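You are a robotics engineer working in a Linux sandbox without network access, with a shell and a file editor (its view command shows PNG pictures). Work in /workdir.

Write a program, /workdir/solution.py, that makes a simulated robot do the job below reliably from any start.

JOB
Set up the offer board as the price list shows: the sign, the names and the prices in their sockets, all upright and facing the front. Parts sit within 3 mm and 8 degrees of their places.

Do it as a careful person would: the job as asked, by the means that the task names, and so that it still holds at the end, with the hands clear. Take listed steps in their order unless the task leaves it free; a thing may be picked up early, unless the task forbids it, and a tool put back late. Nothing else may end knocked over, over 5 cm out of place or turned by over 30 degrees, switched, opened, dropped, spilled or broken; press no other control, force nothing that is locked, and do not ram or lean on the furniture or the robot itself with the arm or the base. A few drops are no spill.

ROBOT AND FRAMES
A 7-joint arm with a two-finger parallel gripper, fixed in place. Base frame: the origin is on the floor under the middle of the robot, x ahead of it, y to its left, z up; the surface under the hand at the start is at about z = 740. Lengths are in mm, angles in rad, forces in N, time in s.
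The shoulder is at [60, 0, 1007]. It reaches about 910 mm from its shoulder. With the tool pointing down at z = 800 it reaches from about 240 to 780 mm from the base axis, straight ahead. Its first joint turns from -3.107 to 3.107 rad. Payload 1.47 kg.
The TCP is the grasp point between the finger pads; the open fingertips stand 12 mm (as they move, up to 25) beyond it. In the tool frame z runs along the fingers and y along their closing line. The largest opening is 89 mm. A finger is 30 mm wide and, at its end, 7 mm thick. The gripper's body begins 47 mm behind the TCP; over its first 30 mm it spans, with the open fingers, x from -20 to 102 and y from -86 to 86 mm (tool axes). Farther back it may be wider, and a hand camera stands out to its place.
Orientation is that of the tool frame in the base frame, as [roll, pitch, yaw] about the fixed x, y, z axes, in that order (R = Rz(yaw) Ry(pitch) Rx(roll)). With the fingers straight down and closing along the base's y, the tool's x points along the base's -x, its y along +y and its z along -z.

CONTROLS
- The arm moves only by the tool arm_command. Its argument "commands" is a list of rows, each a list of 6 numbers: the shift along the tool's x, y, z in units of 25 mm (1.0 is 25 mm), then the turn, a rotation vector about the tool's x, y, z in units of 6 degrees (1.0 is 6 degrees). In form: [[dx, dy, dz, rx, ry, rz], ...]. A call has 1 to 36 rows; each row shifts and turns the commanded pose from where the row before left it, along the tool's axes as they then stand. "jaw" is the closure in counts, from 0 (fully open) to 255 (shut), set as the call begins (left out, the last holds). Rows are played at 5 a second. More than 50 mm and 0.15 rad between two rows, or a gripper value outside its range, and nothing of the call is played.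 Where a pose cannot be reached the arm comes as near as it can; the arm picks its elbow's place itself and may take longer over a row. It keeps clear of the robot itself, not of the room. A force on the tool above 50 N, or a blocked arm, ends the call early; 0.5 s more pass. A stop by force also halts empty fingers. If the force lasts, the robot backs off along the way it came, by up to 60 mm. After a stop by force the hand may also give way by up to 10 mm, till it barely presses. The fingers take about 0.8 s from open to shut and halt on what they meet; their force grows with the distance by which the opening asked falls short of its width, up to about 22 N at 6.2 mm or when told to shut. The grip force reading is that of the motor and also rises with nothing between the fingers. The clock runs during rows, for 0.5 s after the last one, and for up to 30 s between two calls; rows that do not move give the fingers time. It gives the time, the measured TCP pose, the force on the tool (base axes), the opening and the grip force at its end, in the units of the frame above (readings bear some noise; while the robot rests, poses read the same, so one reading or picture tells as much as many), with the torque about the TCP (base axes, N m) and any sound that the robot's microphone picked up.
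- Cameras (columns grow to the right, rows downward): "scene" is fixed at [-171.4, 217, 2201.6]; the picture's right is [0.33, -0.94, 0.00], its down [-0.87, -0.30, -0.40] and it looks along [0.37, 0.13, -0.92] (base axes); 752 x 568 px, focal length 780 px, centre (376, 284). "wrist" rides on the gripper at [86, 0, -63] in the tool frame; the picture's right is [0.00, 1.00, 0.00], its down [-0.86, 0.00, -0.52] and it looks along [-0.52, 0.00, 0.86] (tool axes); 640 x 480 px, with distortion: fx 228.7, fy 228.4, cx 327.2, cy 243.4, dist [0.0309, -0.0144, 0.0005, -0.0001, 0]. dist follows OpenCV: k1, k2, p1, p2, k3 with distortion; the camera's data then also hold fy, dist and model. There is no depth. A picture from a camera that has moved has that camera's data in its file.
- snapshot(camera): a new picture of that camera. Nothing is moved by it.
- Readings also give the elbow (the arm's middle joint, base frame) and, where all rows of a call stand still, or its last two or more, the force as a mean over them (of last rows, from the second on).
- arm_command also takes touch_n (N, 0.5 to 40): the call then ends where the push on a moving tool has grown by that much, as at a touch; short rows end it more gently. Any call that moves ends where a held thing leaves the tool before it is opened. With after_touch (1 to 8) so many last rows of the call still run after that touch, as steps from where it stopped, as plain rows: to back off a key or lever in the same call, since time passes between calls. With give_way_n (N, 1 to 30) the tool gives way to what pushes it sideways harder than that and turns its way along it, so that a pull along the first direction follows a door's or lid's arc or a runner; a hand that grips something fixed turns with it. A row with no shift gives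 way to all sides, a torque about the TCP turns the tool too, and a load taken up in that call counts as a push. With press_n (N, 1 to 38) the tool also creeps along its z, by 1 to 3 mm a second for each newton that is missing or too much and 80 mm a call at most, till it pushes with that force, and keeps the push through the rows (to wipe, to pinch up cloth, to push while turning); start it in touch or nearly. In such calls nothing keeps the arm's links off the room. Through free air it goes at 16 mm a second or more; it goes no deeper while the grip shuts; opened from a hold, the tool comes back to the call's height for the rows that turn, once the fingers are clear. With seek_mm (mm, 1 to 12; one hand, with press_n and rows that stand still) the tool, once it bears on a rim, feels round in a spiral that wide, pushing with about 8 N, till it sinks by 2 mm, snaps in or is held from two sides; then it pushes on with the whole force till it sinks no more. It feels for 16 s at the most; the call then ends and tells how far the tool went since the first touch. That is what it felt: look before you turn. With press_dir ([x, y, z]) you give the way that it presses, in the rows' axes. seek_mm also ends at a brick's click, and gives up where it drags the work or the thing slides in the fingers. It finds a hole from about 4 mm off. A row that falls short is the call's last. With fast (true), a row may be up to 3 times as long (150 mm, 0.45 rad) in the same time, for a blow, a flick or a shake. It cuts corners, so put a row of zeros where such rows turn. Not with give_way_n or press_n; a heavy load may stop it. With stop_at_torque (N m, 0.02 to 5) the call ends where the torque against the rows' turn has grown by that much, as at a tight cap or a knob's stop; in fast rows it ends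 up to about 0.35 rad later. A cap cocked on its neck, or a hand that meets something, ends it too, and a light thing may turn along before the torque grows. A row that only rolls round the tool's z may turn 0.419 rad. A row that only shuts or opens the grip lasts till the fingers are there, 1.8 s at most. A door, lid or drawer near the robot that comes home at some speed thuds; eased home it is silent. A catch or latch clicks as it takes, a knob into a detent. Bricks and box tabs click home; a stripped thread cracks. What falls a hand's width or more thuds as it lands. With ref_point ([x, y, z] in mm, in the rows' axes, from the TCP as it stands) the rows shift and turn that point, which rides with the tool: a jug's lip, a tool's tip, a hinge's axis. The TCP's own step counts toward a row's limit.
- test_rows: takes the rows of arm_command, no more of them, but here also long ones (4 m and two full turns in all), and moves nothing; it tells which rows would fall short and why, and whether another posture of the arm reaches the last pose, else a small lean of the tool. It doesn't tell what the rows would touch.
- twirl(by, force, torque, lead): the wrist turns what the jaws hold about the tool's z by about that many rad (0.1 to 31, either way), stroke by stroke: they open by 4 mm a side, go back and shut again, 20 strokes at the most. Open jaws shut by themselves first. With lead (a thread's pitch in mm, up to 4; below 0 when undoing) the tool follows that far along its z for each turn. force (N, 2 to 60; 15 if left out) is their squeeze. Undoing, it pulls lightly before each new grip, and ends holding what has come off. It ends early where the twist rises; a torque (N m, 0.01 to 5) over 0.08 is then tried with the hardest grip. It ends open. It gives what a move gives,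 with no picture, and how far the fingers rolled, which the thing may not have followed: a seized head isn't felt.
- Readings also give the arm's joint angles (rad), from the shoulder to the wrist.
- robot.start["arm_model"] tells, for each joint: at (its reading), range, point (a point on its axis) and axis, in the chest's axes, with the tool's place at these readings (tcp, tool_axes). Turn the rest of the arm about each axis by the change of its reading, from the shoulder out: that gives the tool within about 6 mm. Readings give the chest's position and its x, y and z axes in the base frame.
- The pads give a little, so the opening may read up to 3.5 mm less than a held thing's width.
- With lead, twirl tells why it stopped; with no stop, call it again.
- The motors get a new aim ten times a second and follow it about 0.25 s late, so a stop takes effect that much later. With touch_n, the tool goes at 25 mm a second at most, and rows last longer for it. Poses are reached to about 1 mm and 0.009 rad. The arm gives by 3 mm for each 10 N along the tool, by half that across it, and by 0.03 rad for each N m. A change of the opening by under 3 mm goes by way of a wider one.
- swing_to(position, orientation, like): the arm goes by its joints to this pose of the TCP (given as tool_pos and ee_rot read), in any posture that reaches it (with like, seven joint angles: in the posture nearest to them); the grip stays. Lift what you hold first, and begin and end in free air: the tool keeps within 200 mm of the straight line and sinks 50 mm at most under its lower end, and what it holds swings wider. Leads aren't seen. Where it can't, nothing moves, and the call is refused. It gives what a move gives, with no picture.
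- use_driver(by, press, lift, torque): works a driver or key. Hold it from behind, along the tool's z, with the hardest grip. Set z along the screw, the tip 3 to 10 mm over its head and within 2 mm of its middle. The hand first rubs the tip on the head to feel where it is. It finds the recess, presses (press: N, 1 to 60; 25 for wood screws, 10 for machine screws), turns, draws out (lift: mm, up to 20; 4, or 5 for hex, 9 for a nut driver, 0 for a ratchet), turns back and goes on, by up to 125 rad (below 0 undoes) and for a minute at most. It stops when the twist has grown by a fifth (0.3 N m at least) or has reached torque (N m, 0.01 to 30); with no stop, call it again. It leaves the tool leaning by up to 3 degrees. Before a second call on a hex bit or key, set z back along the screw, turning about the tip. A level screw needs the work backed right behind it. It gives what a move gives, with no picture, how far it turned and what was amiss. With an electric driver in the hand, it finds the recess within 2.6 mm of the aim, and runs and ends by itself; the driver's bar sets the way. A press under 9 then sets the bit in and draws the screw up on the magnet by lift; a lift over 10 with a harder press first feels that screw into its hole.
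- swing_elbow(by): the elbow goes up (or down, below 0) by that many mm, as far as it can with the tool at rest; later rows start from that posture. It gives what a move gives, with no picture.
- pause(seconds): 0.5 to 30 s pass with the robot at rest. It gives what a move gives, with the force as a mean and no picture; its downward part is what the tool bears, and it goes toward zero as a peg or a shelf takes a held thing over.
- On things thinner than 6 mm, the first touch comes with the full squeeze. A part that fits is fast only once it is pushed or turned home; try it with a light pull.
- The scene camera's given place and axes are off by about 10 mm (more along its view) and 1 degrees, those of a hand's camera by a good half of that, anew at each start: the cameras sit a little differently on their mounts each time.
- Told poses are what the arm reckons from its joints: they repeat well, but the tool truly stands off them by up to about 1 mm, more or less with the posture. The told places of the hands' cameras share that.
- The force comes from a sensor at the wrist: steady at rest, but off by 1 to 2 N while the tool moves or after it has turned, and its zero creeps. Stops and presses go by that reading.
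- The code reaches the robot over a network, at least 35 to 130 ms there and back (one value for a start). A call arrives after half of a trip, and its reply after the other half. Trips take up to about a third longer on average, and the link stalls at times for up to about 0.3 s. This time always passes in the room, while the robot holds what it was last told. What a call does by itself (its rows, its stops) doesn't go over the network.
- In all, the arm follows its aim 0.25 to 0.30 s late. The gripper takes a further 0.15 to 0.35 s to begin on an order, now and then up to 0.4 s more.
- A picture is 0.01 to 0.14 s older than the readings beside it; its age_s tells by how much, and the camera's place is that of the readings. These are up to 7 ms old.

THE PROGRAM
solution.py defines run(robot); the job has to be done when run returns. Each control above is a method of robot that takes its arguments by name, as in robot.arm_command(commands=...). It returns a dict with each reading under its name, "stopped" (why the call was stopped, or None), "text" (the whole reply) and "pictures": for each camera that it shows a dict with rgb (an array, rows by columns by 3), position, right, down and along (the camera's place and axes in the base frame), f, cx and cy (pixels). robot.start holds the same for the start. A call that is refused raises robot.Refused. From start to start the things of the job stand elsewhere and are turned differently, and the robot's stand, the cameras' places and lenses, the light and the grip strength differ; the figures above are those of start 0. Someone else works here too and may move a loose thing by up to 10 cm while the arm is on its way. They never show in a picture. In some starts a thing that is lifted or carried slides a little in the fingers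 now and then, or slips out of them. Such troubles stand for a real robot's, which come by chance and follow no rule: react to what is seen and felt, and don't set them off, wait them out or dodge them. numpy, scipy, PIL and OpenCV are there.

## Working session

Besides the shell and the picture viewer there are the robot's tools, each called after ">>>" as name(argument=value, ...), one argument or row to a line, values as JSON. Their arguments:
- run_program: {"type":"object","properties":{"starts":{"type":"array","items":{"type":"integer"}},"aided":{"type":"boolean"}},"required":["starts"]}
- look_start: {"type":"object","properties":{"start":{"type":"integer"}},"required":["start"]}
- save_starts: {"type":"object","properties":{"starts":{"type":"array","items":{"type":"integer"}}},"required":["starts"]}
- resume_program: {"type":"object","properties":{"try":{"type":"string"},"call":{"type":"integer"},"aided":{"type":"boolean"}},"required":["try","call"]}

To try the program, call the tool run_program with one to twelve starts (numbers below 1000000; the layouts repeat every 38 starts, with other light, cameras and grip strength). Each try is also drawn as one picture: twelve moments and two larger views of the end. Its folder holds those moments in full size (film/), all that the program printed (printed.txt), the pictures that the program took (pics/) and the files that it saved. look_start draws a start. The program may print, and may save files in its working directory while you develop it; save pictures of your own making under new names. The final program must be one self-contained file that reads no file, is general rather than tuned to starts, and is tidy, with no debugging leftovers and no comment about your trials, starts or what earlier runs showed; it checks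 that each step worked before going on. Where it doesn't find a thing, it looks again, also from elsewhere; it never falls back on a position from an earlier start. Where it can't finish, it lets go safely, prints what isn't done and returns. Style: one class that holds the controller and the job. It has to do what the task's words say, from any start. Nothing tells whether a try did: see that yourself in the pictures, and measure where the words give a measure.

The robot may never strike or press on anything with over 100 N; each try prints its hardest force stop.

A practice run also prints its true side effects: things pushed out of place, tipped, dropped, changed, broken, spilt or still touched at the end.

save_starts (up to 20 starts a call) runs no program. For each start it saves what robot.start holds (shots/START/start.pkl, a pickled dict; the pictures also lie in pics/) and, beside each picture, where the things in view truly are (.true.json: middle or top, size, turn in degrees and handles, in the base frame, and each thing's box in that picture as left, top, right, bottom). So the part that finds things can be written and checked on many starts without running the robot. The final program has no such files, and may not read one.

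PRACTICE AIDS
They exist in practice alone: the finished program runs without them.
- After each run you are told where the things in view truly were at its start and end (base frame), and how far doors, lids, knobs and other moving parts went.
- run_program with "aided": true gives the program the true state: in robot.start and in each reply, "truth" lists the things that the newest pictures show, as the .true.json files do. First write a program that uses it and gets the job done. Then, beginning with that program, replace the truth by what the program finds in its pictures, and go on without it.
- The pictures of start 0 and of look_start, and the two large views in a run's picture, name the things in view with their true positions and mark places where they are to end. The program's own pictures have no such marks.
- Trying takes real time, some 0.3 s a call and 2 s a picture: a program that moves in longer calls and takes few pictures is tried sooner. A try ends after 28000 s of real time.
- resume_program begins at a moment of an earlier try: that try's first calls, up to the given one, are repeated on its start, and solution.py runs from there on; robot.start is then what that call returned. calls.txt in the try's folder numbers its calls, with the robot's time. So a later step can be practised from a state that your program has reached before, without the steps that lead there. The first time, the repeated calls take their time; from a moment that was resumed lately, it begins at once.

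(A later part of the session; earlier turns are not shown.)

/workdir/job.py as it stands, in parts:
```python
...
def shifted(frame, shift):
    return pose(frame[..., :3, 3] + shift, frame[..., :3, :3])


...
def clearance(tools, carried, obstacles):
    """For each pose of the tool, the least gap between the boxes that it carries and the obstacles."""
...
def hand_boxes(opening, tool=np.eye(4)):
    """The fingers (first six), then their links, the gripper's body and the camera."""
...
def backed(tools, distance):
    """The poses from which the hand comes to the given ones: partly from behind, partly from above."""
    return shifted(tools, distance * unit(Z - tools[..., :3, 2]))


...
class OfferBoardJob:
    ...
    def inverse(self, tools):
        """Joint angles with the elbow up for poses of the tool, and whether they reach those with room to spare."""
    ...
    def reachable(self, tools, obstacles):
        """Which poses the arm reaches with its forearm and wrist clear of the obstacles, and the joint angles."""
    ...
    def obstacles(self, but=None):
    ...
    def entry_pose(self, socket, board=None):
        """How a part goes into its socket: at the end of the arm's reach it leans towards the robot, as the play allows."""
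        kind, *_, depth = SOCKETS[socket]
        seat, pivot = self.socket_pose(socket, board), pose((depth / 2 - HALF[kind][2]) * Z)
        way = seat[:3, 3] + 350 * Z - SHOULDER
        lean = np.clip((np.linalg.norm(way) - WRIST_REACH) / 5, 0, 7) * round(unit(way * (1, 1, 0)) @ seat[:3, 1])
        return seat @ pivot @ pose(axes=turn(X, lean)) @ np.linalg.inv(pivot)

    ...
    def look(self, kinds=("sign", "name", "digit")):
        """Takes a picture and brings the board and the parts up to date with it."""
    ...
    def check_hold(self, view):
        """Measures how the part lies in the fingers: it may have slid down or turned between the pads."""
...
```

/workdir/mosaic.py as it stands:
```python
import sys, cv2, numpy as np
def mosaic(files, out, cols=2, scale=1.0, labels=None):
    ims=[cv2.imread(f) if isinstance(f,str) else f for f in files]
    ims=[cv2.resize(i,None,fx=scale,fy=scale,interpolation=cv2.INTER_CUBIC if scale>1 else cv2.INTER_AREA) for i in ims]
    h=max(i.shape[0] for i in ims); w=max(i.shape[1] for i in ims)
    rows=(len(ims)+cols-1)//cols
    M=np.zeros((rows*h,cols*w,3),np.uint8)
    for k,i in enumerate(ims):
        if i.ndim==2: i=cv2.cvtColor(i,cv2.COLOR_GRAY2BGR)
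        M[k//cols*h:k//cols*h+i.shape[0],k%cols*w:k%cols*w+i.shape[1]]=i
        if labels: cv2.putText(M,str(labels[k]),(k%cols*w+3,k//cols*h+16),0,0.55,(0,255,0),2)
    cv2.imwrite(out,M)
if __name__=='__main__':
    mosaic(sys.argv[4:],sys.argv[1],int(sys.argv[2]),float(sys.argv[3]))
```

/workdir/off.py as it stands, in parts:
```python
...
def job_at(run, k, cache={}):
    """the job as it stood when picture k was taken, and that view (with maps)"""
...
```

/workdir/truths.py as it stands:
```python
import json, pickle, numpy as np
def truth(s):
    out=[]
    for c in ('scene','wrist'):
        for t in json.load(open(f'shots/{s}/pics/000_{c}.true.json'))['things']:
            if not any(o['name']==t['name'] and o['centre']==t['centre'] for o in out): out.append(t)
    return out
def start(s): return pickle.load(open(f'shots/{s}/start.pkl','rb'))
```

>>> run_program(
  starts=[840868,2091,2129,2027,2122,2143,2159,2084,2065,2088],
  aided=true,
)

```text
start 840868: the program ran to its end; ended at 1100 s after 582 calls; force stops 0; side effects: none; picture: runs/041_start840868/film.png
truly, at the start (base frame, mm): offer board middle [585.0, 8.0, 798.0], turned -179.0 degrees; offer sign middle [541.0, 324.0, 772.0], turned -88.0 degrees; soy sauce name block middle [462.0, 262.0, 762.0], turned 11.0 degrees; number seven block middle [401.0, 73.0, 758.0], turned -10.0 degrees; number nine block middle [272.0, -359.0, 758.0], turned -92.0 degrees; number five block middle [367.0, -178.0, 762.0], turned 137.0 degrees; oyster sauce name block middle [328.0, 288.0, 762.0], turned -84.0 degrees; number five block middle [300.0, -75.0, 758.0], turned -112.0 degrees; number eight block middle [644.0, -194.0, 758.0], turned 90.0 degrees; number zero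 block middle [377.0, -69.0, 758.0], turned -74.0 degrees; sugar name block middle [506.0, 373.0, 762.0], turned -92.0 degrees; number three block middle [269.0, -249.0, 758.0], turned 108.0 degrees; number six block middle [405.0, 120.0, 758.0], turned 70.0 degrees; number zero block middle [444.0, -344.0, 762.0], turned 159.0 degrees; number two block middle [355.0, -225.0, 762.0], turned -110.0 degrees; number one block middle [420.0, -285.0, 762.0], turned -90.0 degrees
truly, at the end (base frame, mm): offer board middle [585.0, 8.0, 798.0], turned -179.0 degrees; offer sign middle [586.0, -78.0, 874.0], turned -179.0 degrees; soy sauce name block middle [659.0, -25.0, 831.0], turned -179.0 degrees; number seven block middle [574.0, -27.0, 831.0], turned -179.0 degrees; number nine block middle [521.0, -28.0, 831.0], turned -179.0 degrees; number five block middle [573.0, 32.0, 799.0], turned -179.0 degrees; oyster sauce name block middle [659.0, 33.0, 799.0], turned -179.0 degrees; number five block middle [481.0, -29.0, 831.0], turned -179.0 degrees; number eight block middle [520.0, 31.0, 799.0], turned -179.0 degrees; number zero block middle [478.0, 88.0, 767.0], turned -179.0 degrees; sugar name block middle [658.0, 91.0, 767.0], turned -179.0 degrees; number three block middle [572.0, 89.0, 767.0], turned -179.0 degrees; number six block middle [520.0, 88.0, 767.0], turned -179.0 degrees; number zero block middle [481.0, 30.0, 799.0], turned -179.0 degrees; name tray middle [433.0, 321.0, 746.0], turned -88.0 degrees; vinegar name block middle [379.0, 349.0, 762.0], turned -94.0 degrees
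'0': the part cannot be set in as it is held
'0': the part cannot be set in as it is held
'0': the part cannot be set in as it is held
'0': the part cannot be set in as it is held
'0': the part cannot be set in as it is held
'0': the part cannot be set in as it is held
'0': the part cannot be set in as it is held
'0': the part cannot be set in as it is held
'0': the part cannot be set in as it is held
'0': the part cannot be set in as it is held
The offer board is set up.
cpu 66 s, robot 1100 s, 107 pictures

start 2091: the program ran to its end; ended at 579 s after 325 calls; force stops 0; side effects: none; picture: runs/041_start2091/film.png
truly, at the start (base frame, mm): offer board middle [415.0, 473.0, 798.0], turned -45.0 degrees; offer sign middle [257.0, 719.0, 772.0], turned -34.0 degrees; soy sauce name block middle [232.0, 572.0, 762.0], turned 71.0 degrees; number seven block middle [313.0, 333.0, 758.0], turned -37.0 degrees; number nine block middle [528.0, 60.0, 758.0], turned -144.0 degrees; number five block middle [635.0, 386.0, 758.0], turned 154.0 degrees; oyster sauce name block middle [241.0, 380.0, 758.0], turned -79.0 degrees; number five block middle [814.0, 87.0, 758.0], turned -167.0 degrees; number eight block middle [653.0, 534.0, 758.0], turned -12.0 degrees; number zero block middle [723.0, 152.0, 758.0], turned 146.0 degrees; sugar name block middle [507.0, 649.0, 758.0], turned 3.0 degrees; number three block middle [380.0, 292.0, 758.0], turned -48.0 degrees; number six block middle [566.0, 25.0, 758.0], turned 15.0 degrees; number zero block middle [349.0, 238.0, 758.0], turned 27.0 degrees; vinegar name block middle [136.0, 606.0, 762.0], turned -46.0 degrees; name tray middle [193.0, 627.0, 746.0], turned -40.0 degrees
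truly, at the end (base frame, mm): offer board middle [415.0, 473.0, 798.0], turned -45.0 degrees; offer sign middle [477.0, 535.0, 874.0], turned -45.0 degrees; soy sauce name block middle [387.0, 551.0, 831.0], turned -45.0 degrees; number seven block middle [449.0, 490.0, 831.0], turned -45.0 degrees; number nine block middle [486.0, 453.0, 831.0], turned -45.0 degrees; number five block middle [408.0, 448.0, 799.0], turned -45.0 degrees; oyster sauce name block middle [347.0, 509.0, 799.0], turned -45.0 degrees; number five block middle [514.0, 424.0, 831.0], turned -46.0 degrees; number eight block middle [444.0, 412.0, 799.0], turned -45.0 degrees; number zero block middle [473.0, 384.0, 799.0], turned -45.0 degrees; sugar name block middle [306.0, 469.0, 767.0], turned -45.0 degrees; number three block middle [367.0, 407.0, 767.0], turned -45.0 degrees; number six block middle [404.0, 371.0, 767.0], turned -45.0 degrees; number zero block middle [432.0, 343.0, 767.0], turned -45.0 degrees; number two block middle [516.0, 198.0, 762.0], turned -65.0 degrees; number tray middle [583.0, 223.0, 746.0], turned -45.0 degrees
The offer board is set up.
cpu 48 s, robot 579 s, 62 pictures

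start 2129: the program ran to its end; ended at 568 s after 319 calls; force stops 0; side effects: none; picture: runs/041_start2129/film.png
truly, at the start (base frame, mm): offer board middle [415.0, 473.0, 798.0], turned -45.0 degrees; offer sign middle [257.0, 719.0, 772.0], turned -34.0 degrees; soy sauce name block middle [232.0, 572.0, 762.0], turned 71.0 degrees; number seven block middle [313.0, 333.0, 758.0], turned -37.0 degrees; number nine block middle [528.0, 60.0, 758.0], turned -144.0 degrees; number five block middle [635.0, 386.0, 758.0], turned 154.0 degrees; oyster sauce name block middle [241.0, 380.0, 758.0], turned -79.0 degrees; number five block middle [814.0, 87.0, 758.0], turned -167.0 degrees; number eight block middle [653.0, 534.0, 758.0], turned -12.0 degrees; number zero block middle [723.0, 152.0, 758.0], turned 146.0 degrees; sugar name block middle [507.0, 649.0, 758.0], turned 3.0 degrees; number three block middle [380.0, 292.0, 758.0], turned -48.0 degrees; number six block middle [566.0, 25.0, 758.0], turned 15.0 degrees; number zero block middle [349.0, 238.0, 758.0], turned 27.0 degrees; number two block middle [516.0, 198.0, 762.0], turned -65.0 degrees
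truly, at the end (base frame, mm): offer board middle [415.0, 473.0, 798.0], turned -45.0 degrees; offer sign middle [478.0, 534.0, 874.0], turned -45.0 degrees; soy sauce name block middle [388.0, 551.0, 831.0], turned -45.0 degrees; number seven block middle [449.0, 490.0, 831.0], turned -45.0 degrees; number nine block middle [485.0, 452.0, 831.0], turned -45.0 degrees; number five block middle [408.0, 448.0, 799.0], turned -45.0 degrees; oyster sauce name block middle [347.0, 509.0, 799.0], turned -45.0 degrees; number five block middle [514.0, 424.0, 831.0], turned -45.0 degrees; number eight block middle [445.0, 412.0, 799.0], turned -45.0 degrees; number zero block middle [473.0, 384.0, 799.0], turned -45.0 degrees; sugar name block middle [306.0, 469.0, 767.0], turned -45.0 degrees; number three block middle [366.0, 408.0, 767.0], turned -45.0 degrees; number six block middle [404.0, 371.0, 767.0], turned -45.0 degrees; number zero block middle [431.0, 342.0, 767.0], turned -45.0 degrees; number two block middle [516.0, 198.0, 762.0], turned -65.0 degrees; number tray middle [583.0, 223.0, 746.0], turned -45.0 degrees
The offer board is set up.
cpu 48 s, robot 568 s, 61 pictures

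start 2027: the program ran to its end; ended at 615 s after 349 calls; force stops 0; side effects: none; picture: runs/041_start2027/film.png
truly, at the start (base frame, mm): offer board middle [389.0, 434.0, 798.0], turned -43.0 degrees; offer sign middle [228.0, 681.0, 772.0], turned -45.0 degrees; soy sauce name block middle [156.0, 654.0, 762.0], turned -24.0 degrees; number seven block middle [479.0, 33.0, 758.0], turned -85.0 degrees; number nine block middle [616.0, -53.0, 758.0], turned 155.0 degrees; number five block middle [324.0, 187.0, 758.0], turned -163.0 degrees; oyster sauce name block middle [57.0, 442.0, 749.0], turned 110.0 degrees; number five block middle [258.0, 358.0, 758.0], turned -111.0 degrees; number eight block middle [448.0, 97.0, 758.0], turned -171.0 degrees; number zero block middle [577.0, 105.0, 762.0], turned 66.0 degrees; sugar name block middle [182.0, 403.0, 758.0], turned 148.0 degrees; number three block middle [677.0, 403.0, 758.0], turned -63.0 degrees; number six block middle [335.0, 288.0, 758.0], turned 119.0 degrees; number zero block middle [695.0, 108.0, 758.0], turned 164.0 degrees; number two block middle [481.0, 163.0, 762.0], turned -65.0 degrees; number one block middle [569.0, 166.0, 762.0], turned -45.0 degrees
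truly, at the end (base frame, mm): offer board middle [389.0, 434.0, 798.0], turned -43.0 degrees; offer sign middle [449.0, 498.0, 874.0], turned -43.0 degrees; soy sauce name block middle [359.0, 511.0, 831.0], turned -43.0 degrees; number seven block middle [422.0, 451.0, 831.0], turned -43.0 degrees; number nine block middle [460.0, 415.0, 831.0], turned -44.0 degrees; number five block middle [490.0, 388.0, 831.0], turned -43.0 degrees; oyster sauce name block middle [320.0, 468.0, 799.0], turned -43.0 degrees; number five block middle [382.0, 409.0, 799.0], turned -43.0 degrees; number eight block middle [420.0, 374.0, 799.0], turned -43.0 degrees; number zero block middle [410.0, 304.0, 767.0], turned -43.0 degrees; sugar name block middle [280.0, 426.0, 767.0], turned -43.0 degrees; number three block middle [343.0, 366.0, 767.0], turned -43.0 degrees; number six block middle [381.0, 331.0, 767.0], turned -43.0 degrees; number zero block middle [449.0, 346.0, 799.0], turned -43.0 degrees; name tray middle [152.0, 605.0, 746.0], turned -45.0 degrees; vinegar name block middle [93.0, 588.0, 762.0], turned -51.0 degrees
The offer board is set up.
cpu 31 s, robot 615 s, 68 pictures

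start 2122: the program ran to its end; ended at 560 s after 306 calls; force stops 0; side effects: none; picture: runs/041_start2122/film.png
truly, at the start (base frame, mm): offer board middle [613.0, 150.0, 798.0], turned 169.0 degrees; offer sign middle [542.0, 407.0, 772.0], turned -90.0 degrees; soy sauce name block middle [348.0, 364.0, 762.0], turned 176.0 degrees; number seven block middle [351.0, 218.0, 758.0], turned -30.0 degrees; number nine block middle [638.0, -118.0, 758.0], turned 31.0 degrees; number five block middle [492.0, -416.0, 758.0], turned -12.0 degrees; oyster sauce name block middle [300.0, 186.0, 758.0], turned -95.0 degrees; number five block middle [705.0, -6.0, 758.0], turned 58.0 degrees; number eight block middle [321.0, 66.0, 758.0], turned 89.0 degrees; number zero block middle [468.0, -48.0, 762.0], turned 37.0 degrees; sugar name block middle [620.0, 366.0, 758.0], turned 77.0 degrees; number three block middle [419.0, 58.0, 758.0], turned -71.0 degrees; number six block middle [338.0, 12.0, 758.0], turned -23.0 degrees; number zero block middle [497.0, -172.0, 762.0], turned -106.0 degrees; number two block middle [355.0, -125.0, 762.0], turned -110.0 degrees; number tray middle [420.0, -155.0, 746.0], turned -90.0 degrees
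truly, at the end (base frame, mm): offer board middle [613.0, 150.0, 798.0], turned 169.0 degrees; offer sign middle [596.0, 65.0, 874.0], turned 169.0 degrees; soy sauce name block middle [678.0, 102.0, 831.0], turned 169.0 degrees; number seven block middle [595.0, 119.0, 831.0], turned 169.0 degrees; number nine block middle [543.0, 129.0, 831.0], turned 169.0 degrees; number five block middle [504.0, 136.0, 831.0], turned 169.0 degrees; oyster sauce name block middle [689.0, 159.0, 799.0], turned 169.0 degrees; number five block middle [606.0, 176.0, 799.0], turned 169.0 degrees; number eight block middle [554.0, 185.0, 799.0], turned 169.0 degrees; number zero block middle [526.0, 250.0, 767.0], turned 169.0 degrees; sugar name block middle [701.0, 216.0, 767.0], turned 169.0 degrees; number three block middle [617.0, 232.0, 767.0], turned 169.0 degrees; number six block middle [566.0, 243.0, 767.0], turned 169.0 degrees; number zero block middle [515.0, 193.0, 799.0], turned 169.0 degrees; name tray middle [434.0, 407.0, 746.0], turned -90.0 degrees; price list middle [766.0, 502.0, 873.0], turned -91.0 degrees
The offer board is set up.
cpu 27 s, robot 560 s, 56 pictures

start 2143: the program ran to its end; ended at 553 s after 304 calls; force stops 0; side effects: none; picture: runs/041_start2143/film.png
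truly, at the start (base frame, mm): offer board middle [533.0, -100.0, 798.0], turned -180.0 degrees; offer sign middle [533.0, 231.0, 772.0], turned -91.0 degrees; soy sauce name block middle [365.0, 25.0, 758.0], turned -77.0 degrees; number seven block middle [308.0, -567.0, 758.0], turned -46.0 degrees; number nine block middle [665.0, -295.0, 758.0], turned -177.0 degrees; number five block middle [281.0, -426.0, 758.0], turned -38.0 degrees; oyster sauce name block middle [488.0, 85.0, 758.0], turned 162.0 degrees; number five block middle [288.0, -89.0, 758.0], turned -56.0 degrees; number eight block middle [346.0, -385.0, 762.0], turned -18.0 degrees; number zero block middle [465.0, -393.0, 762.0], turned -127.0 degrees; sugar name block middle [609.0, 49.0, 758.0], turned 175.0 degrees; number three block middle [281.0, -316.0, 758.0], turned 172.0 degrees; number six block middle [315.0, -194.0, 758.0], turned 40.0 degrees; number zero block middle [273.0, -218.0, 758.0], turned 90.0 degrees; vinegar name block middle [372.0, 263.0, 762.0], turned -97.0 degrees; name tray middle [425.0, 233.0, 746.0], turned -91.0 degrees
truly, at the end (base frame, mm): offer board middle [533.0, -100.0, 798.0], turned -180.0 degrees; offer sign middle [533.0, -186.0, 874.0], turned -180.0 degrees; soy sauce name block middle [608.0, -134.0, 831.0], turned -180.0 degrees; number seven block middle [522.0, -135.0, 831.0], turned -180.0 degrees; number nine block middle [469.0, -135.0, 831.0], turned -180.0 degrees; number five block middle [429.0, -135.0, 831.0], turned -179.0 degrees; oyster sauce name block middle [606.0, -76.0, 799.0], turned -180.0 degrees; number five block middle [522.0, -76.0, 799.0], turned -180.0 degrees; number eight block middle [470.0, -77.0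, 799.0], turned -179.0 degrees; number zero block middle [429.0, -77.0, 799.0], turned -180.0 degrees; sugar name block middle [607.0, -18.0, 767.0], turned -180.0 degrees; number three block middle [520.0, -18.0, 767.0], turned -180.0 degrees; number six block middle [469.0, -19.0, 767.0], turned -179.0 degrees; number zero block middle [429.0, -19.0, 767.0], turned -179.0 degrees; name tray middle [425.0, 233.0, 746.0], turned -91.0 degrees; price list middle [749.0, 292.0, 873.0], turned -88.0 degrees
The offer board is set up.
cpu 30 s, robot 553 s, 60 pictures

start 2159: the program ran to its end; ended at 685 s after 389 calls; force stops 0; side effects: none; picture: runs/041_start2159/film.png
truly, at the start (base frame, mm): offer board middle [527.0, 105.0, 798.0], turned -4.0 degrees; offer sign middle [537.0, 388.0, 772.0], turned -89.0 degrees; soy sauce name block middle [319.0, 337.0, 762.0], turned -81.0 degrees; number seven block middle [343.0, 43.0, 758.0], turned 100.0 degrees; number nine block middle [557.0, -171.0, 758.0], turned -118.0 degrees; number five block middle [256.0, -249.0, 758.0], turned 177.0 degrees; oyster sauce name block middle [609.0, 276.0, 758.0], turned 114.0 degrees; number five block middle [309.0, -390.0, 758.0], turned -137.0 degrees; number eight block middle [260.0, -172.0, 758.0], turned 115.0 degrees; number zero block middle [256.0, -118.0, 758.0], turned 1.0 degrees; sugar name block middle [290.0, 176.0, 758.0], turned -60.0 degrees; number three block middle [690.0, -180.0, 758.0], turned 48.0 degrees; number six block middle [346.0, -457.0, 758.0], turned -172.0 degrees; number zero block middle [354.0, -2.0, 758.0], turned 180.0 degrees; name tray middle [429.0, 387.0, 746.0], turned -89.0 degrees; vinegar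 name block middle [376.0, 416.0, 762.0], turned -95.0 degrees
truly, at the end (base frame, mm): offer board middle [527.0, 105.0, 798.0], turned -4.0 degrees; offer sign middle [533.0, 192.0, 874.0], turned -4.0 degrees; soy sauce name block middle [456.0, 145.0, 831.0], turned -4.0 degrees; number seven block middle [542.0, 139.0, 831.0], turned -4.0 degrees; number nine block middle [594.0, 136.0, 831.0], turned -4.0 degrees; number five block middle [537.0, 81.0, 799.0], turned -4.0 degrees; oyster sauce name block middle [452.0, 87.0, 799.0], turned -4.0 degrees; number five block middle [634.0, 133.0, 831.0], turned -3.0 degrees; number eight block middle [590.0, 78.0, 799.0], turned -4.0 degrees; number zero block middle [629.0, 76.0, 799.0], turned -4.0 degrees; sugar name block middle [447.0, 30.0, 767.0], turned -4.0 degrees; number three block middle [534.0, 23.0, 767.0], turned -4.0 degrees; number six block middle [586.0, 20.0, 767.0], turned -4.0 degrees; number zero block middle [625.0, 17.0, 767.0], turned -3.0 degrees; number two block middle [363.0, -142.0, 762.0], turned -122.0 degrees; number tray middle [420.0, -185.0, 746.0], turned -102.0 degrees
'SUGAR': the part cannot be set in as it is held
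'0': the part cannot be set in as it is held
'0': the part cannot be set in as it is held
The offer board is set up.
cpu 43 s, robot 685 s, 72 pictures

start 2084: the program ran to its end; ended at 602 s after 328 calls; force stops 0; side effects: none; picture: runs/041_start2084/film.png
truly, at the start (base frame, mm): offer board middle [613.0, 150.0, 798.0], turned 169.0 degrees; offer sign middle [542.0, 407.0, 772.0], turned -90.0 degrees; soy sauce name block middle [348.0, 364.0, 762.0], turned 176.0 degrees; number seven block middle [351.0, 218.0, 758.0], turned -30.0 degrees; number nine block middle [638.0, -118.0, 758.0], turned 31.0 degrees; number five block middle [492.0, -417.0, 758.0], turned -12.0 degrees; oyster sauce name block middle [300.0, 186.0, 758.0], turned -95.0 degrees; number eight block middle [321.0, 66.0, 758.0], turned 89.0 degrees; number zero block middle [468.0, -48.0, 762.0], turned 37.0 degrees; sugar name block middle [620.0, 366.0, 758.0], turned 77.0 degrees; number three block middle [419.0, 58.0, 758.0], turned -71.0 degrees; number six block middle [338.0, 12.0, 758.0], turned -23.0 degrees; number zero block middle [497.0, -172.0, 762.0], turned -106.0 degrees; name tray middle [434.0, 407.0, 746.0], turned -90.0 degrees; vinegar name block middle [381.0, 437.0, 762.0], turned -96.0 degrees; price list middle [766.0, 502.0, 873.0], turned -91.0 degrees
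truly, at the end (base frame, mm): offer board middle [613.0, 150.0, 798.0], turned 169.0 degrees; offer sign middle [595.0, 65.0, 874.0], turned 169.0 degrees; soy sauce name block middle [678.0, 101.0, 831.0], turned 169.0 degrees; number seven block middle [594.0, 117.0, 831.0], turned 169.0 degrees; number nine block middle [543.0, 129.0, 831.0], turned 169.0 degrees; number five block middle [504.0, 136.0, 831.0], turned 169.0 degrees; oyster sauce name block middle [690.0, 158.0, 799.0], turned 169.0 degrees; number five block middle [606.0, 175.0, 799.0], turned 169.0 degrees; number eight block middle [555.0, 185.0, 799.0], turned 169.0 degrees; number zero block middle [526.0, 249.0, 767.0], turned 169.0 degrees; sugar name block middle [702.0, 215.0, 767.0], turned 169.0 degrees; number three block middle [617.0, 232.0, 767.0], turned 169.0 degrees; number six block middle [566.0, 242.0, 767.0], turned 169.0 degrees; number zero block middle [516.0, 192.0, 799.0], turned 169.0 degrees; name tray middle [434.0, 407.0, 746.0], turned -90.0 degrees; price list middle [766.0, 502.0, 873.0], turned -91.0 degrees
The offer board is set up.
cpu 32 s, robot 602 s, 63 pictures

start 2065: the program ran to its end; ended at 621 s after 344 calls; force stops 0; side effects: none; picture: runs/041_start2065/film.png
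truly, at the start (base frame, mm): offer board middle [389.0, 434.0, 798.0], turned -43.0 degrees; offer sign middle [228.0, 681.0, 772.0], turned -45.0 degrees; soy sauce name block middle [156.0, 654.0, 762.0], turned -24.0 degrees; number seven block middle [479.0, 33.0, 758.0], turned -85.0 degrees; number nine block middle [616.0, -53.0, 758.0], turned 155.0 degrees; number five block middle [324.0, 187.0, 758.0], turned -163.0 degrees; oyster sauce name block middle [57.0, 442.0, 749.0], turned 110.0 degrees; number five block middle [258.0, 358.0, 758.0], turned -111.0 degrees; number eight block middle [448.0, 97.0, 758.0], turned -171.0 degrees; number zero block middle [577.0, 105.0, 762.0], turned 66.0 degrees; sugar name block middle [182.0, 403.0, 758.0], turned 148.0 degrees; number three block middle [677.0, 403.0, 758.0], turned -63.0 degrees; number six block middle [335.0, 288.0, 758.0], turned 119.0 degrees; number zero block middle [695.0, 108.0, 758.0], turned 164.0 degrees; number two block middle [481.0, 163.0, 762.0], turned -65.0 degrees; number one block middle [569.0, 166.0, 762.0], turned -45.0 degrees
truly, at the end (base frame, mm): offer board middle [389.0, 434.0, 798.0], turned -43.0 degrees; offer sign middle [449.0, 497.0, 874.0], turned -44.0 degrees; soy sauce name block middle [359.0, 510.0, 831.0], turned -43.0 degrees; number seven block middle [421.0, 451.0, 831.0], turned -43.0 degrees; number nine block middle [460.0, 415.0, 831.0], turned -43.0 degrees; number five block middle [488.0, 388.0, 831.0], turned -44.0 degrees; oyster sauce name block middle [319.0, 467.0, 799.0], turned -43.0 degrees; number five block middle [382.0, 409.0, 799.0], turned -43.0 degrees; number eight block middle [420.0, 373.0, 799.0], turned -44.0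 degrees; number zero block middle [409.0, 303.0, 767.0], turned -43.0 degrees; sugar name block middle [280.0, 426.0, 767.0], turned -43.0 degrees; number three block middle [342.0, 366.0, 767.0], turned -43.0 degrees; number six block middle [379.0, 331.0, 767.0], turned -43.0 degrees; number zero block middle [449.0, 346.0, 799.0], turned -43.0 degrees; name tray middle [152.0, 605.0, 746.0], turned -45.0 degrees; vinegar name block middle [93.0, 588.0, 762.0], turned -51.0 degrees
The offer board is set up.
cpu 32 s, robot 621 s, 67 pictures

start 2088: the program ran to its end; ended at 560 s after 320 calls; force stops 0; side effects: none; picture: runs/041_start2088/film.png
truly, at the start (base frame, mm): offer board middle [270.0, 490.0, 798.0], turned -46.0 degrees; offer sign middle [103.0, 720.0, 772.0], turned -45.0 degrees; soy sauce name block middle [138.0, 785.0, 758.0], turned -49.0 degrees; number seven block middle [276.0, 183.0, 758.0], turned -50.0 degrees; number nine block middle [210.0, 232.0, 758.0], turned 153.0 degrees; number five block middle [485.0, 377.0, 758.0], turned -153.0 degrees; oyster sauce name block middle [40.0, 413.0, 758.0], turned -78.0 degrees; number five block middle [575.0, 254.0, 758.0], turned -49.0 degrees; number eight block middle [339.0, 101.0, 758.0], turned 81.0 degrees; number zero block middle [481.0, -5.0, 758.0], turned 132.0 degrees; sugar name block middle [23.0, 669.0, 762.0], turned 137.0 degrees; number three block middle [231.0, 278.0, 758.0], turned 67.0 degrees; number six block middle [524.0, 464.0, 758.0], turned -57.0 degrees; number zero block middle [580.0, 432.0, 758.0], turned 141.0 degrees; name tray middle [27.0, 644.0, 746.0], turned -45.0 degrees; vinegar name block middle [-32.0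, 627.0, 762.0], turned -51.0 degrees
truly, at the end (base frame, mm): offer board middle [270.0, 490.0, 798.0], turned -46.0 degrees; offer sign middle [331.0, 551.0, 874.0], turned -46.0 degrees; soy sauce name block middle [243.0, 568.0, 831.0], turned -46.0 degrees; number seven block middle [303.0, 507.0, 831.0], turned -46.0 degrees; number nine block middle [339.0, 469.0, 831.0], turned -46.0 degrees; number five block middle [261.0, 467.0, 799.0], turned -46.0 degrees; oyster sauce name block middle [202.0, 528.0, 799.0], turned -46.0 degrees; number five block middle [368.0, 440.0, 831.0], turned -46.0 degrees; number eight block middle [297.0, 429.0, 799.0], turned -46.0 degrees; number zero block middle [325.0, 400.0, 799.0], turned -46.0 degrees; sugar name block middle [160.0, 487.0, 767.0], turned -46.0 degrees; number three block middle [219.0, 426.0, 767.0], turned -46.0 degrees; number six block middle [256.0, 388.0, 767.0], turned -46.0 degrees; number zero block middle [283.0, 359.0, 767.0], turned -46.0 degrees; number two block middle [375.0, 198.0, 762.0], turned -65.0 degrees; number tray middle [442.0, 223.0, 746.0], turned -45.0 degrees
The offer board is set up.
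cpu 29 s, robot 560 s, 61 pictures
```

```bash
cd /workdir && python ver.py 041; grep -n "MISHAP" -B7 runs/041_start840868/log.txt | grep -v "^--$" | cut -c1-170 | head -60; grep -n "MISHAP" -B7 runs/041_start2159/log.txt | cut -c1-170; cat src/30_grips.py
```

```text
041_start2027 ok [1.3 1. ] {'probed': 3, 'examine': 5, 'UNSEEN': 1, 'move [': 14}
041_start2065 ok [1.6 1. ] {'examine': 7, 'move [': 14}
041_start2084 ok [1.5 0. ] {'probed': 6, 'UNTANGLE': 1, 'examine': 5, 'move [': 13}
041_start2088 ok [1.8 0. ] {'probed': 5, 'examine': 3, 'move [': 13}
041_start2091 ok [1.2 1. ] {'probed': 7, 'examine': 4, 'move [': 14}
041_start2122 ok [1.3 0. ] {'UNTANGLE': 1, 'examine': 4, 'move [': 13}
041_start2129 ok [1.6 0. ] {'examine': 6, 'UNSEEN': 1, 'move [': 14}
041_start2143 ok [1.4 1. ] {'probed': 4, 'examine': 4, 'move [': 13}
041_start2159 ok [1.2 1. ] {'MISHAP': 3, 'probed': 5, 'examine': 3, 'move [': 17}
041_start840868 ok [1.8 0. ] {'MISHAP': 10, 'probed': 5, 'pinpoint': 2, 'examine': 3, 'UNSEEN': 1, 'move [': 25}
120-serve 3 0 [379 -67 758|yaw -72 up 0.00 -0.00 1.00]
121--- picture 38 call 156 t 289.3
122-move [378 -69 781|yaw -73 up 0.00 -0.00 -1.00] open 36 to 3  grip [ 0.  0. 22.]
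123-picked 17.9 18.0
124--- picture 39 call 166 t 308.9
125-  board 0.89 220 [ 0.7  0.1 -0.1 -0.2  0.   0. ]
126-  hold 0.8 [ 0.6  0.5 -0.6] 0.4
127:MISHAP the part cannot be set in as it is held [481 88 939|yaw -179 up -0.00 -0.00 -1.00] 
133--- picture 41 call 178 t 331.7
134-  board 0.87 152 [ 0.1  0.3  0.3  0.2 -0.2 -0.2]
135-move [497 177 781|yaw 23 up -0.00 0.00 -1.00] open 36 to 3  grip [ 0.  0. 22.]
136-picked 17.9 18.0
137--- picture 42 call 186 t 348.0
138-  board 0.87 218 [ 0.3 -0.6 -0.1 -0.1  0.   0.1]
139-  hold 0.8 [-0.4  0.3 -0.8] 0.0
140:MISHAP the part cannot be set in as it is held [481 88 938|yaw -179 up 0.00 0.00 -1.00] 
146--- picture 44 call 198 t 371.6
147-  board 0.86 151 [ 0.6  0.2  0.1  0.3 -0.1 -0.2]
148-move [497 178 781|yaw 23 up -0.00 0.00 -1.00] open 36 to 3  grip [ 0.  0. 22.]
149-picked 17.9 18.0
150--- picture 45 call 206 t 388.2
151-  board 0.89 221 [ 0.2 -0.6 -0.1 -0.2  0.   0.2]
152-  hold 0.76 [-1.1  0.3 -0.8] 0.0
153:MISHAP the part cannot be set in as it is held [480 89 940|yaw -179 up 0.00 -0.00 -1.00] 
159--- picture 47 call 218 t 411.4
160-  board 0.87 153 [ 0.2  0.1  0.3  0.2 -0.1 -0.1]
161-move [496 178 781|yaw 22 up -0.00 -0.00 -1.00] open 36 to 3  grip [ 0.  0. 22.]
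162-picked 17.9 18.0
163--- picture 48 call 226 t 428.0
164-  board 0.92 217 [ 0.1 -0.6 -0.  -0.1  0.1  0.2]
165-  hold 0.71 [-0.9  0.2 -1. ] 0.1
166:MISHAP the part cannot be set in as it is held [481 88 939|yaw -179 up 0.00 -0.00 -1.00] 
172--- picture 50 call 238 t 450.7
173-  board 0.87 153 [ 0.2  0.2  0.4  0.3 -0.1 -0.1]
174-move [495 178 781|yaw 22 up -0.00 0.00 -1.00] open 36 to 3  grip [ 0.  0. 22.]
175-picked 17.9 18.0
176--- picture 51 call 246 t 467.4
177-  board 0.91 217 [-0.1 -0.5 -0.3 -0.2  0.   0.1]
178-  hold 0.78 [-0.7  0.3 -0.5] 0.1
179:MISHAP the part cannot be set in as it is held [480 87 938|yaw -179 up 0.00 0.00 -1.00] 
185--- picture 53 call 258 t 490.1
186-  board 0.86 151 [ 0.1  0.2  0.1  0.2 -0.1 -0.1]
187-move [497 178 781|yaw 22 up -0.00 0.00 -1.00] open 36 to 3  grip [ 0.  0. 22.]
188-picked 17.9 18.0
189--- picture 54 call 266 t 506.9
190-  board 0.89 217 [ 0.  -0.6 -0.1 -0.1  0.1  0.1]
191-  hold UNSEEN
192:MISHAP the part cannot be set in as it is held [480 88 939|yaw -179 up -0.00 0.00 -1.00] 
198--- picture 56 call 278 t 530.0
199-  board 0.87 152 [ 0.5  0.3  0.2  0.2 -0.1 -0.1]
200-move [495 178 781|yaw 22 up -0.00 -0.00 -1.00] open 36 to 3  grip [ 0.  0. 22.]
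201-picked 17.9 18.0
202--- picture 57 call 286 t 546.7
203-  board 0.9 217 [-0.3 -0.5 -0.1 -0.1  0.   0.1]
204-  hold 0.81 [-1.4  0.4  1.2] 0.2
205:MISHAP the part cannot be set in as it is held [480 88 939|yaw -179 up 0.00 0.00 -1.00] 
211--- picture 59 call 298 t 569.8
212-  board 0.87 152 [-0.1  0.1  0.3  0.2 -0.1 -0.1]
213-move [497 178 781|yaw 22 up -0.00 -0.00 -1.00] open 36 to 3  grip [ 0.  0. 22.]
214-picked 17.9 18.0
34-  board 0.98 94 [ 0.3 -0.3 -0.1 -0.1 -0.1 -0.1]
35-move [296 167 783|yaw -60 up 0.34 -0.00 -0.94] open 36 to 0  grip [10.9  0.  25.1]
36-picked 18.0 18.0
37--- picture 12 call 38 t 60.8
38-  board 0.96 307 [-0.4 -0.  -0.3 -0.2  0.   0.1]
39-  new digit 5 [256 -248 758|yaw 176 up 0.00 0.00 1.00] 1.85 476
40-  hold 0.99 [-0.2 -0.1  1.4] 0.5
41:MISHAP the part cannot be set in as it is held [460 28 938|yaw -4 up 0.34 -0.00 -0.94] 
--
101--- picture 28 call 135 t 231.5
102-  board 0.87 65 [ 0.  -0.2 -0.3 -0.  -0.1 -0.2]
103-move [360 -2 783|yaw -1 up -0.34 -0.00 -0.94] open 26 to 3  grip [-5.1  0.  25.1]
104-picked 18.0 18.0
105--- picture 29 call 143 t 248.2
106-  board 0.97 186 [ 0.5 -0.   0.2 -0.1  0.2  0.4]
107-  hold 0.88 [-0.8  0.5  0.2] 0.4
108:MISHAP the part cannot be set in as it is held [620 18 940|yaw 176 up -0.34 0.00 -0.94] 
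--
114--- picture 31 call 155 t 271.2
115-  board 0.69 152 [ 2.8 -3.7  0.7 -0.4 -0.1 -1.3]
116-move [467 -114 790|yaw -16 up -0.50 -0.00 -0.87] open 36 to 3  grip [-1.5  0.  28. ]
117-picked 18.0 18.0
118--- picture 32 call 165 t 291.2
119-  board 0.94 129 [ 0.4  0.1  0.  -0.1  0.  -0.1]
120-  hold 0.87 [ 0.3  0.6 -0.9] 0.4
121:MISHAP the part cannot be set in as it is held [625 18 943|yaw 176 up -0.50 0.01 -0.87] 


# ---------------------------------------------------------------- ways to hold a part

@functools.lru_cache(None)
def all_grips(kind):
    """Poses of the tool in a part's frame, the width between the pads, and a cost that is low for a firm grip."""
    half, poses, widths, costs = HALF[kind], [], [], []
    insets = np.array([-5.5, -3.5, 0, 3, 7, 11, 15, 28, 50])
    for axis in np.flatnonzero(half < 30):
        width, first, second = 2 * half[axis], np.eye(3)[axis - 1], np.eye(3)[axis - 2]
        steps = [np.unique(np.r_[0, h - insets[insets < h], insets[insets < h] - h]) for h in half[[axis - 1, axis - 2]]]
        middles = grid(*steps) @ [first, second]
        pad = grid(np.linspace(-13, 13, 7), [0], np.linspace(-13, 9, 7))
        for side, angle in itertools.product((-1, 1), range(0, 360, 10)):
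            closing = side * np.eye(3)[axis]
            axes = np.array([np.cross(closing, first), closing, first]).T @ turn(Y, angle)
            overlap = (abs(middles[:, None] + pad @ axes.T) < half).all(2).mean(1)
            tools = pose(middles - (fingertip(width) - 10) * axes[:, 2], axes)
            keep = (overlap > 0.22) & (clearance(tools, hand_boxes(width)[10:], [(np.eye(4), half)]) > 4)
            poses.append(tools[keep])
            widths.append(np.full(keep.sum(), width))
            costs.append(2 * np.maximum(0.65 - overlap[keep], 0) + np.linalg.norm(middles[keep] * (1, 1, 0.3), axis=1) / 30)
    return Record(poses=np.concatenate(poses), widths=np.concatenate(widths), costs=np.concatenate(costs))


def grip_costs(kind, frame, floor):
    """What each grip costs at a part that rests on a floor: infinite if the fingers cannot come at it that way."""
    grips = all_grips(kind)
    tools = frame @ grips.poses
    tilt = np.degrees(np.arctan2(tools[:, 2, 0], -tools[:, 2, 2]))
    room = tools[:, 2, 3] + fingertip(grips.widths) * tools[:, 2, 2] - 15 * abs(tools[:, 2, 0]) - floor
    cost = abs(tilt) / 40 + np.maximum(6 - room, 0) / 6
    return np.where((abs(tools[:, 2, 1]) < 0.6) & (tilt > -62) & (tilt < 72) & (room > 2.5), cost, np.inf)


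def backed(tools, distance):
    """The poses from which the hand comes to the given ones: partly from behind, partly from above."""
    return shifted(tools, distance * unit(Z - tools[..., :3, 2]))
```

```bash
cd /workdir && cat > t66.py <<'EOF'
from off import *
for run,k in (('041_start840868',39),('041_start840868',42),('041_start2159',12),('041_start2159',29),('041_start2159',32)):
    J,v=job_at(run,k); J.snapshot=lambda: v
    socket=0 if k==12 else 3
    before=J.held.in_hand.copy(); board0=J.board.copy()
    v=J.look(); J.check_hold(v)
    print(run,k)
    for name,ih,b in (('planned',before,board0),('measured',J.held.in_hand,v.board)):
        t=J.entry_pose(socket,b)@np.linalg.inv(ih); t=t[None]; obs=J.obstacles()
        ways=(t,backed(t,30),shifted(t,30*Z),backed(t,70))
        print(' ',name,'clear',[clearance(w,hand_boxes(J.held.width+4),obs)[0].round(1).item() for w in ways],'reach',[J.reachable(w,obs)[0][0].item() for w in (t,backed(t,70),shifted(t,70*Z))],J.inverse(t)[0][0], J.inverse(backed(t,70))[0][0][[3,5,6]])
print(np.array(J.robot.start['arm_model']['range']))
EOF
python t66.py
```

```text
041_start840868 39
  planned clear [8.0, 11.3, 11.3, 45.9] reach [True, True, True] [ 0.21  0.19  0.    2.4   0.    0.56 -2.95] [ 2.35  0.77 -2.95]
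  measured clear [7.3, 11.5, 11.4, 45.2] reach [False, False, False] [ 0.2   0.18  0.    2.4   0.    0.55 -2.96] [ 2.36  0.75 -2.96]
041_start840868 42
  planned clear [8.0, 11.5, 11.5, 45.9] reach [True, True, True] [ 0.21  0.19  0.    2.4   0.    0.56 -2.95] [ 2.35  0.77 -2.95]
  measured clear [7.2, 12.4, 12.4, 45.1] reach [False, False, False] [ 0.21  0.19  0.    2.4   0.    0.55 -2.96] [ 2.36  0.76 -2.96]
041_start2159 12
  planned clear [7.5, 17.2, 17.6, 44.3] reach [True, True, True] [-0.04  0.04  0.    2.74 -0.68  0.01  0.7 ] [2.79 0.27 0.3 ]
  measured clear [8.9, 18.5, 18.9, 45.7] reach [True, False, True] [-0.05  0.04  0.    2.74 -0.73  0.01  0.74] [2.8  0.27 0.31]
041_start2159 29
  planned clear [6.8, 12.0, 17.1, 44.3] reach [True, True, True] [ 0.02  0.41  0.    2.2  -0.17  0.19 -2.88] [ 2.23  0.35 -2.94]
  measured clear [7.2, 12.5, 17.5, 44.2] reach [True, True, False] [ 0.02  0.41  0.    2.2  -0.17  0.18 -2.89] [ 2.24  0.34 -2.95]
041_start2159 32
  planned clear [9.4, 18.0, 19.0, 45.4] reach [True, True, True] [-0.1   0.44  0.    2.19 -1.09 -0.02 -2.08] [ 2.36  0.07 -2.68]
  measured clear [8.2, 17.4, 18.4, 44.8] reach [False, True, True] [ 0.17  0.45  0.    2.25  0.83 -0.15  2.52] [ 2.36  0.06 -2.65]
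[[-3.05  3.05]
 [-2.02  2.06]
 [-3.05  3.05]
 [-0.05  3.16]
 [-3.05  3.05]
 [-1.66  3.11]
 [-3.05  3.05]]
```

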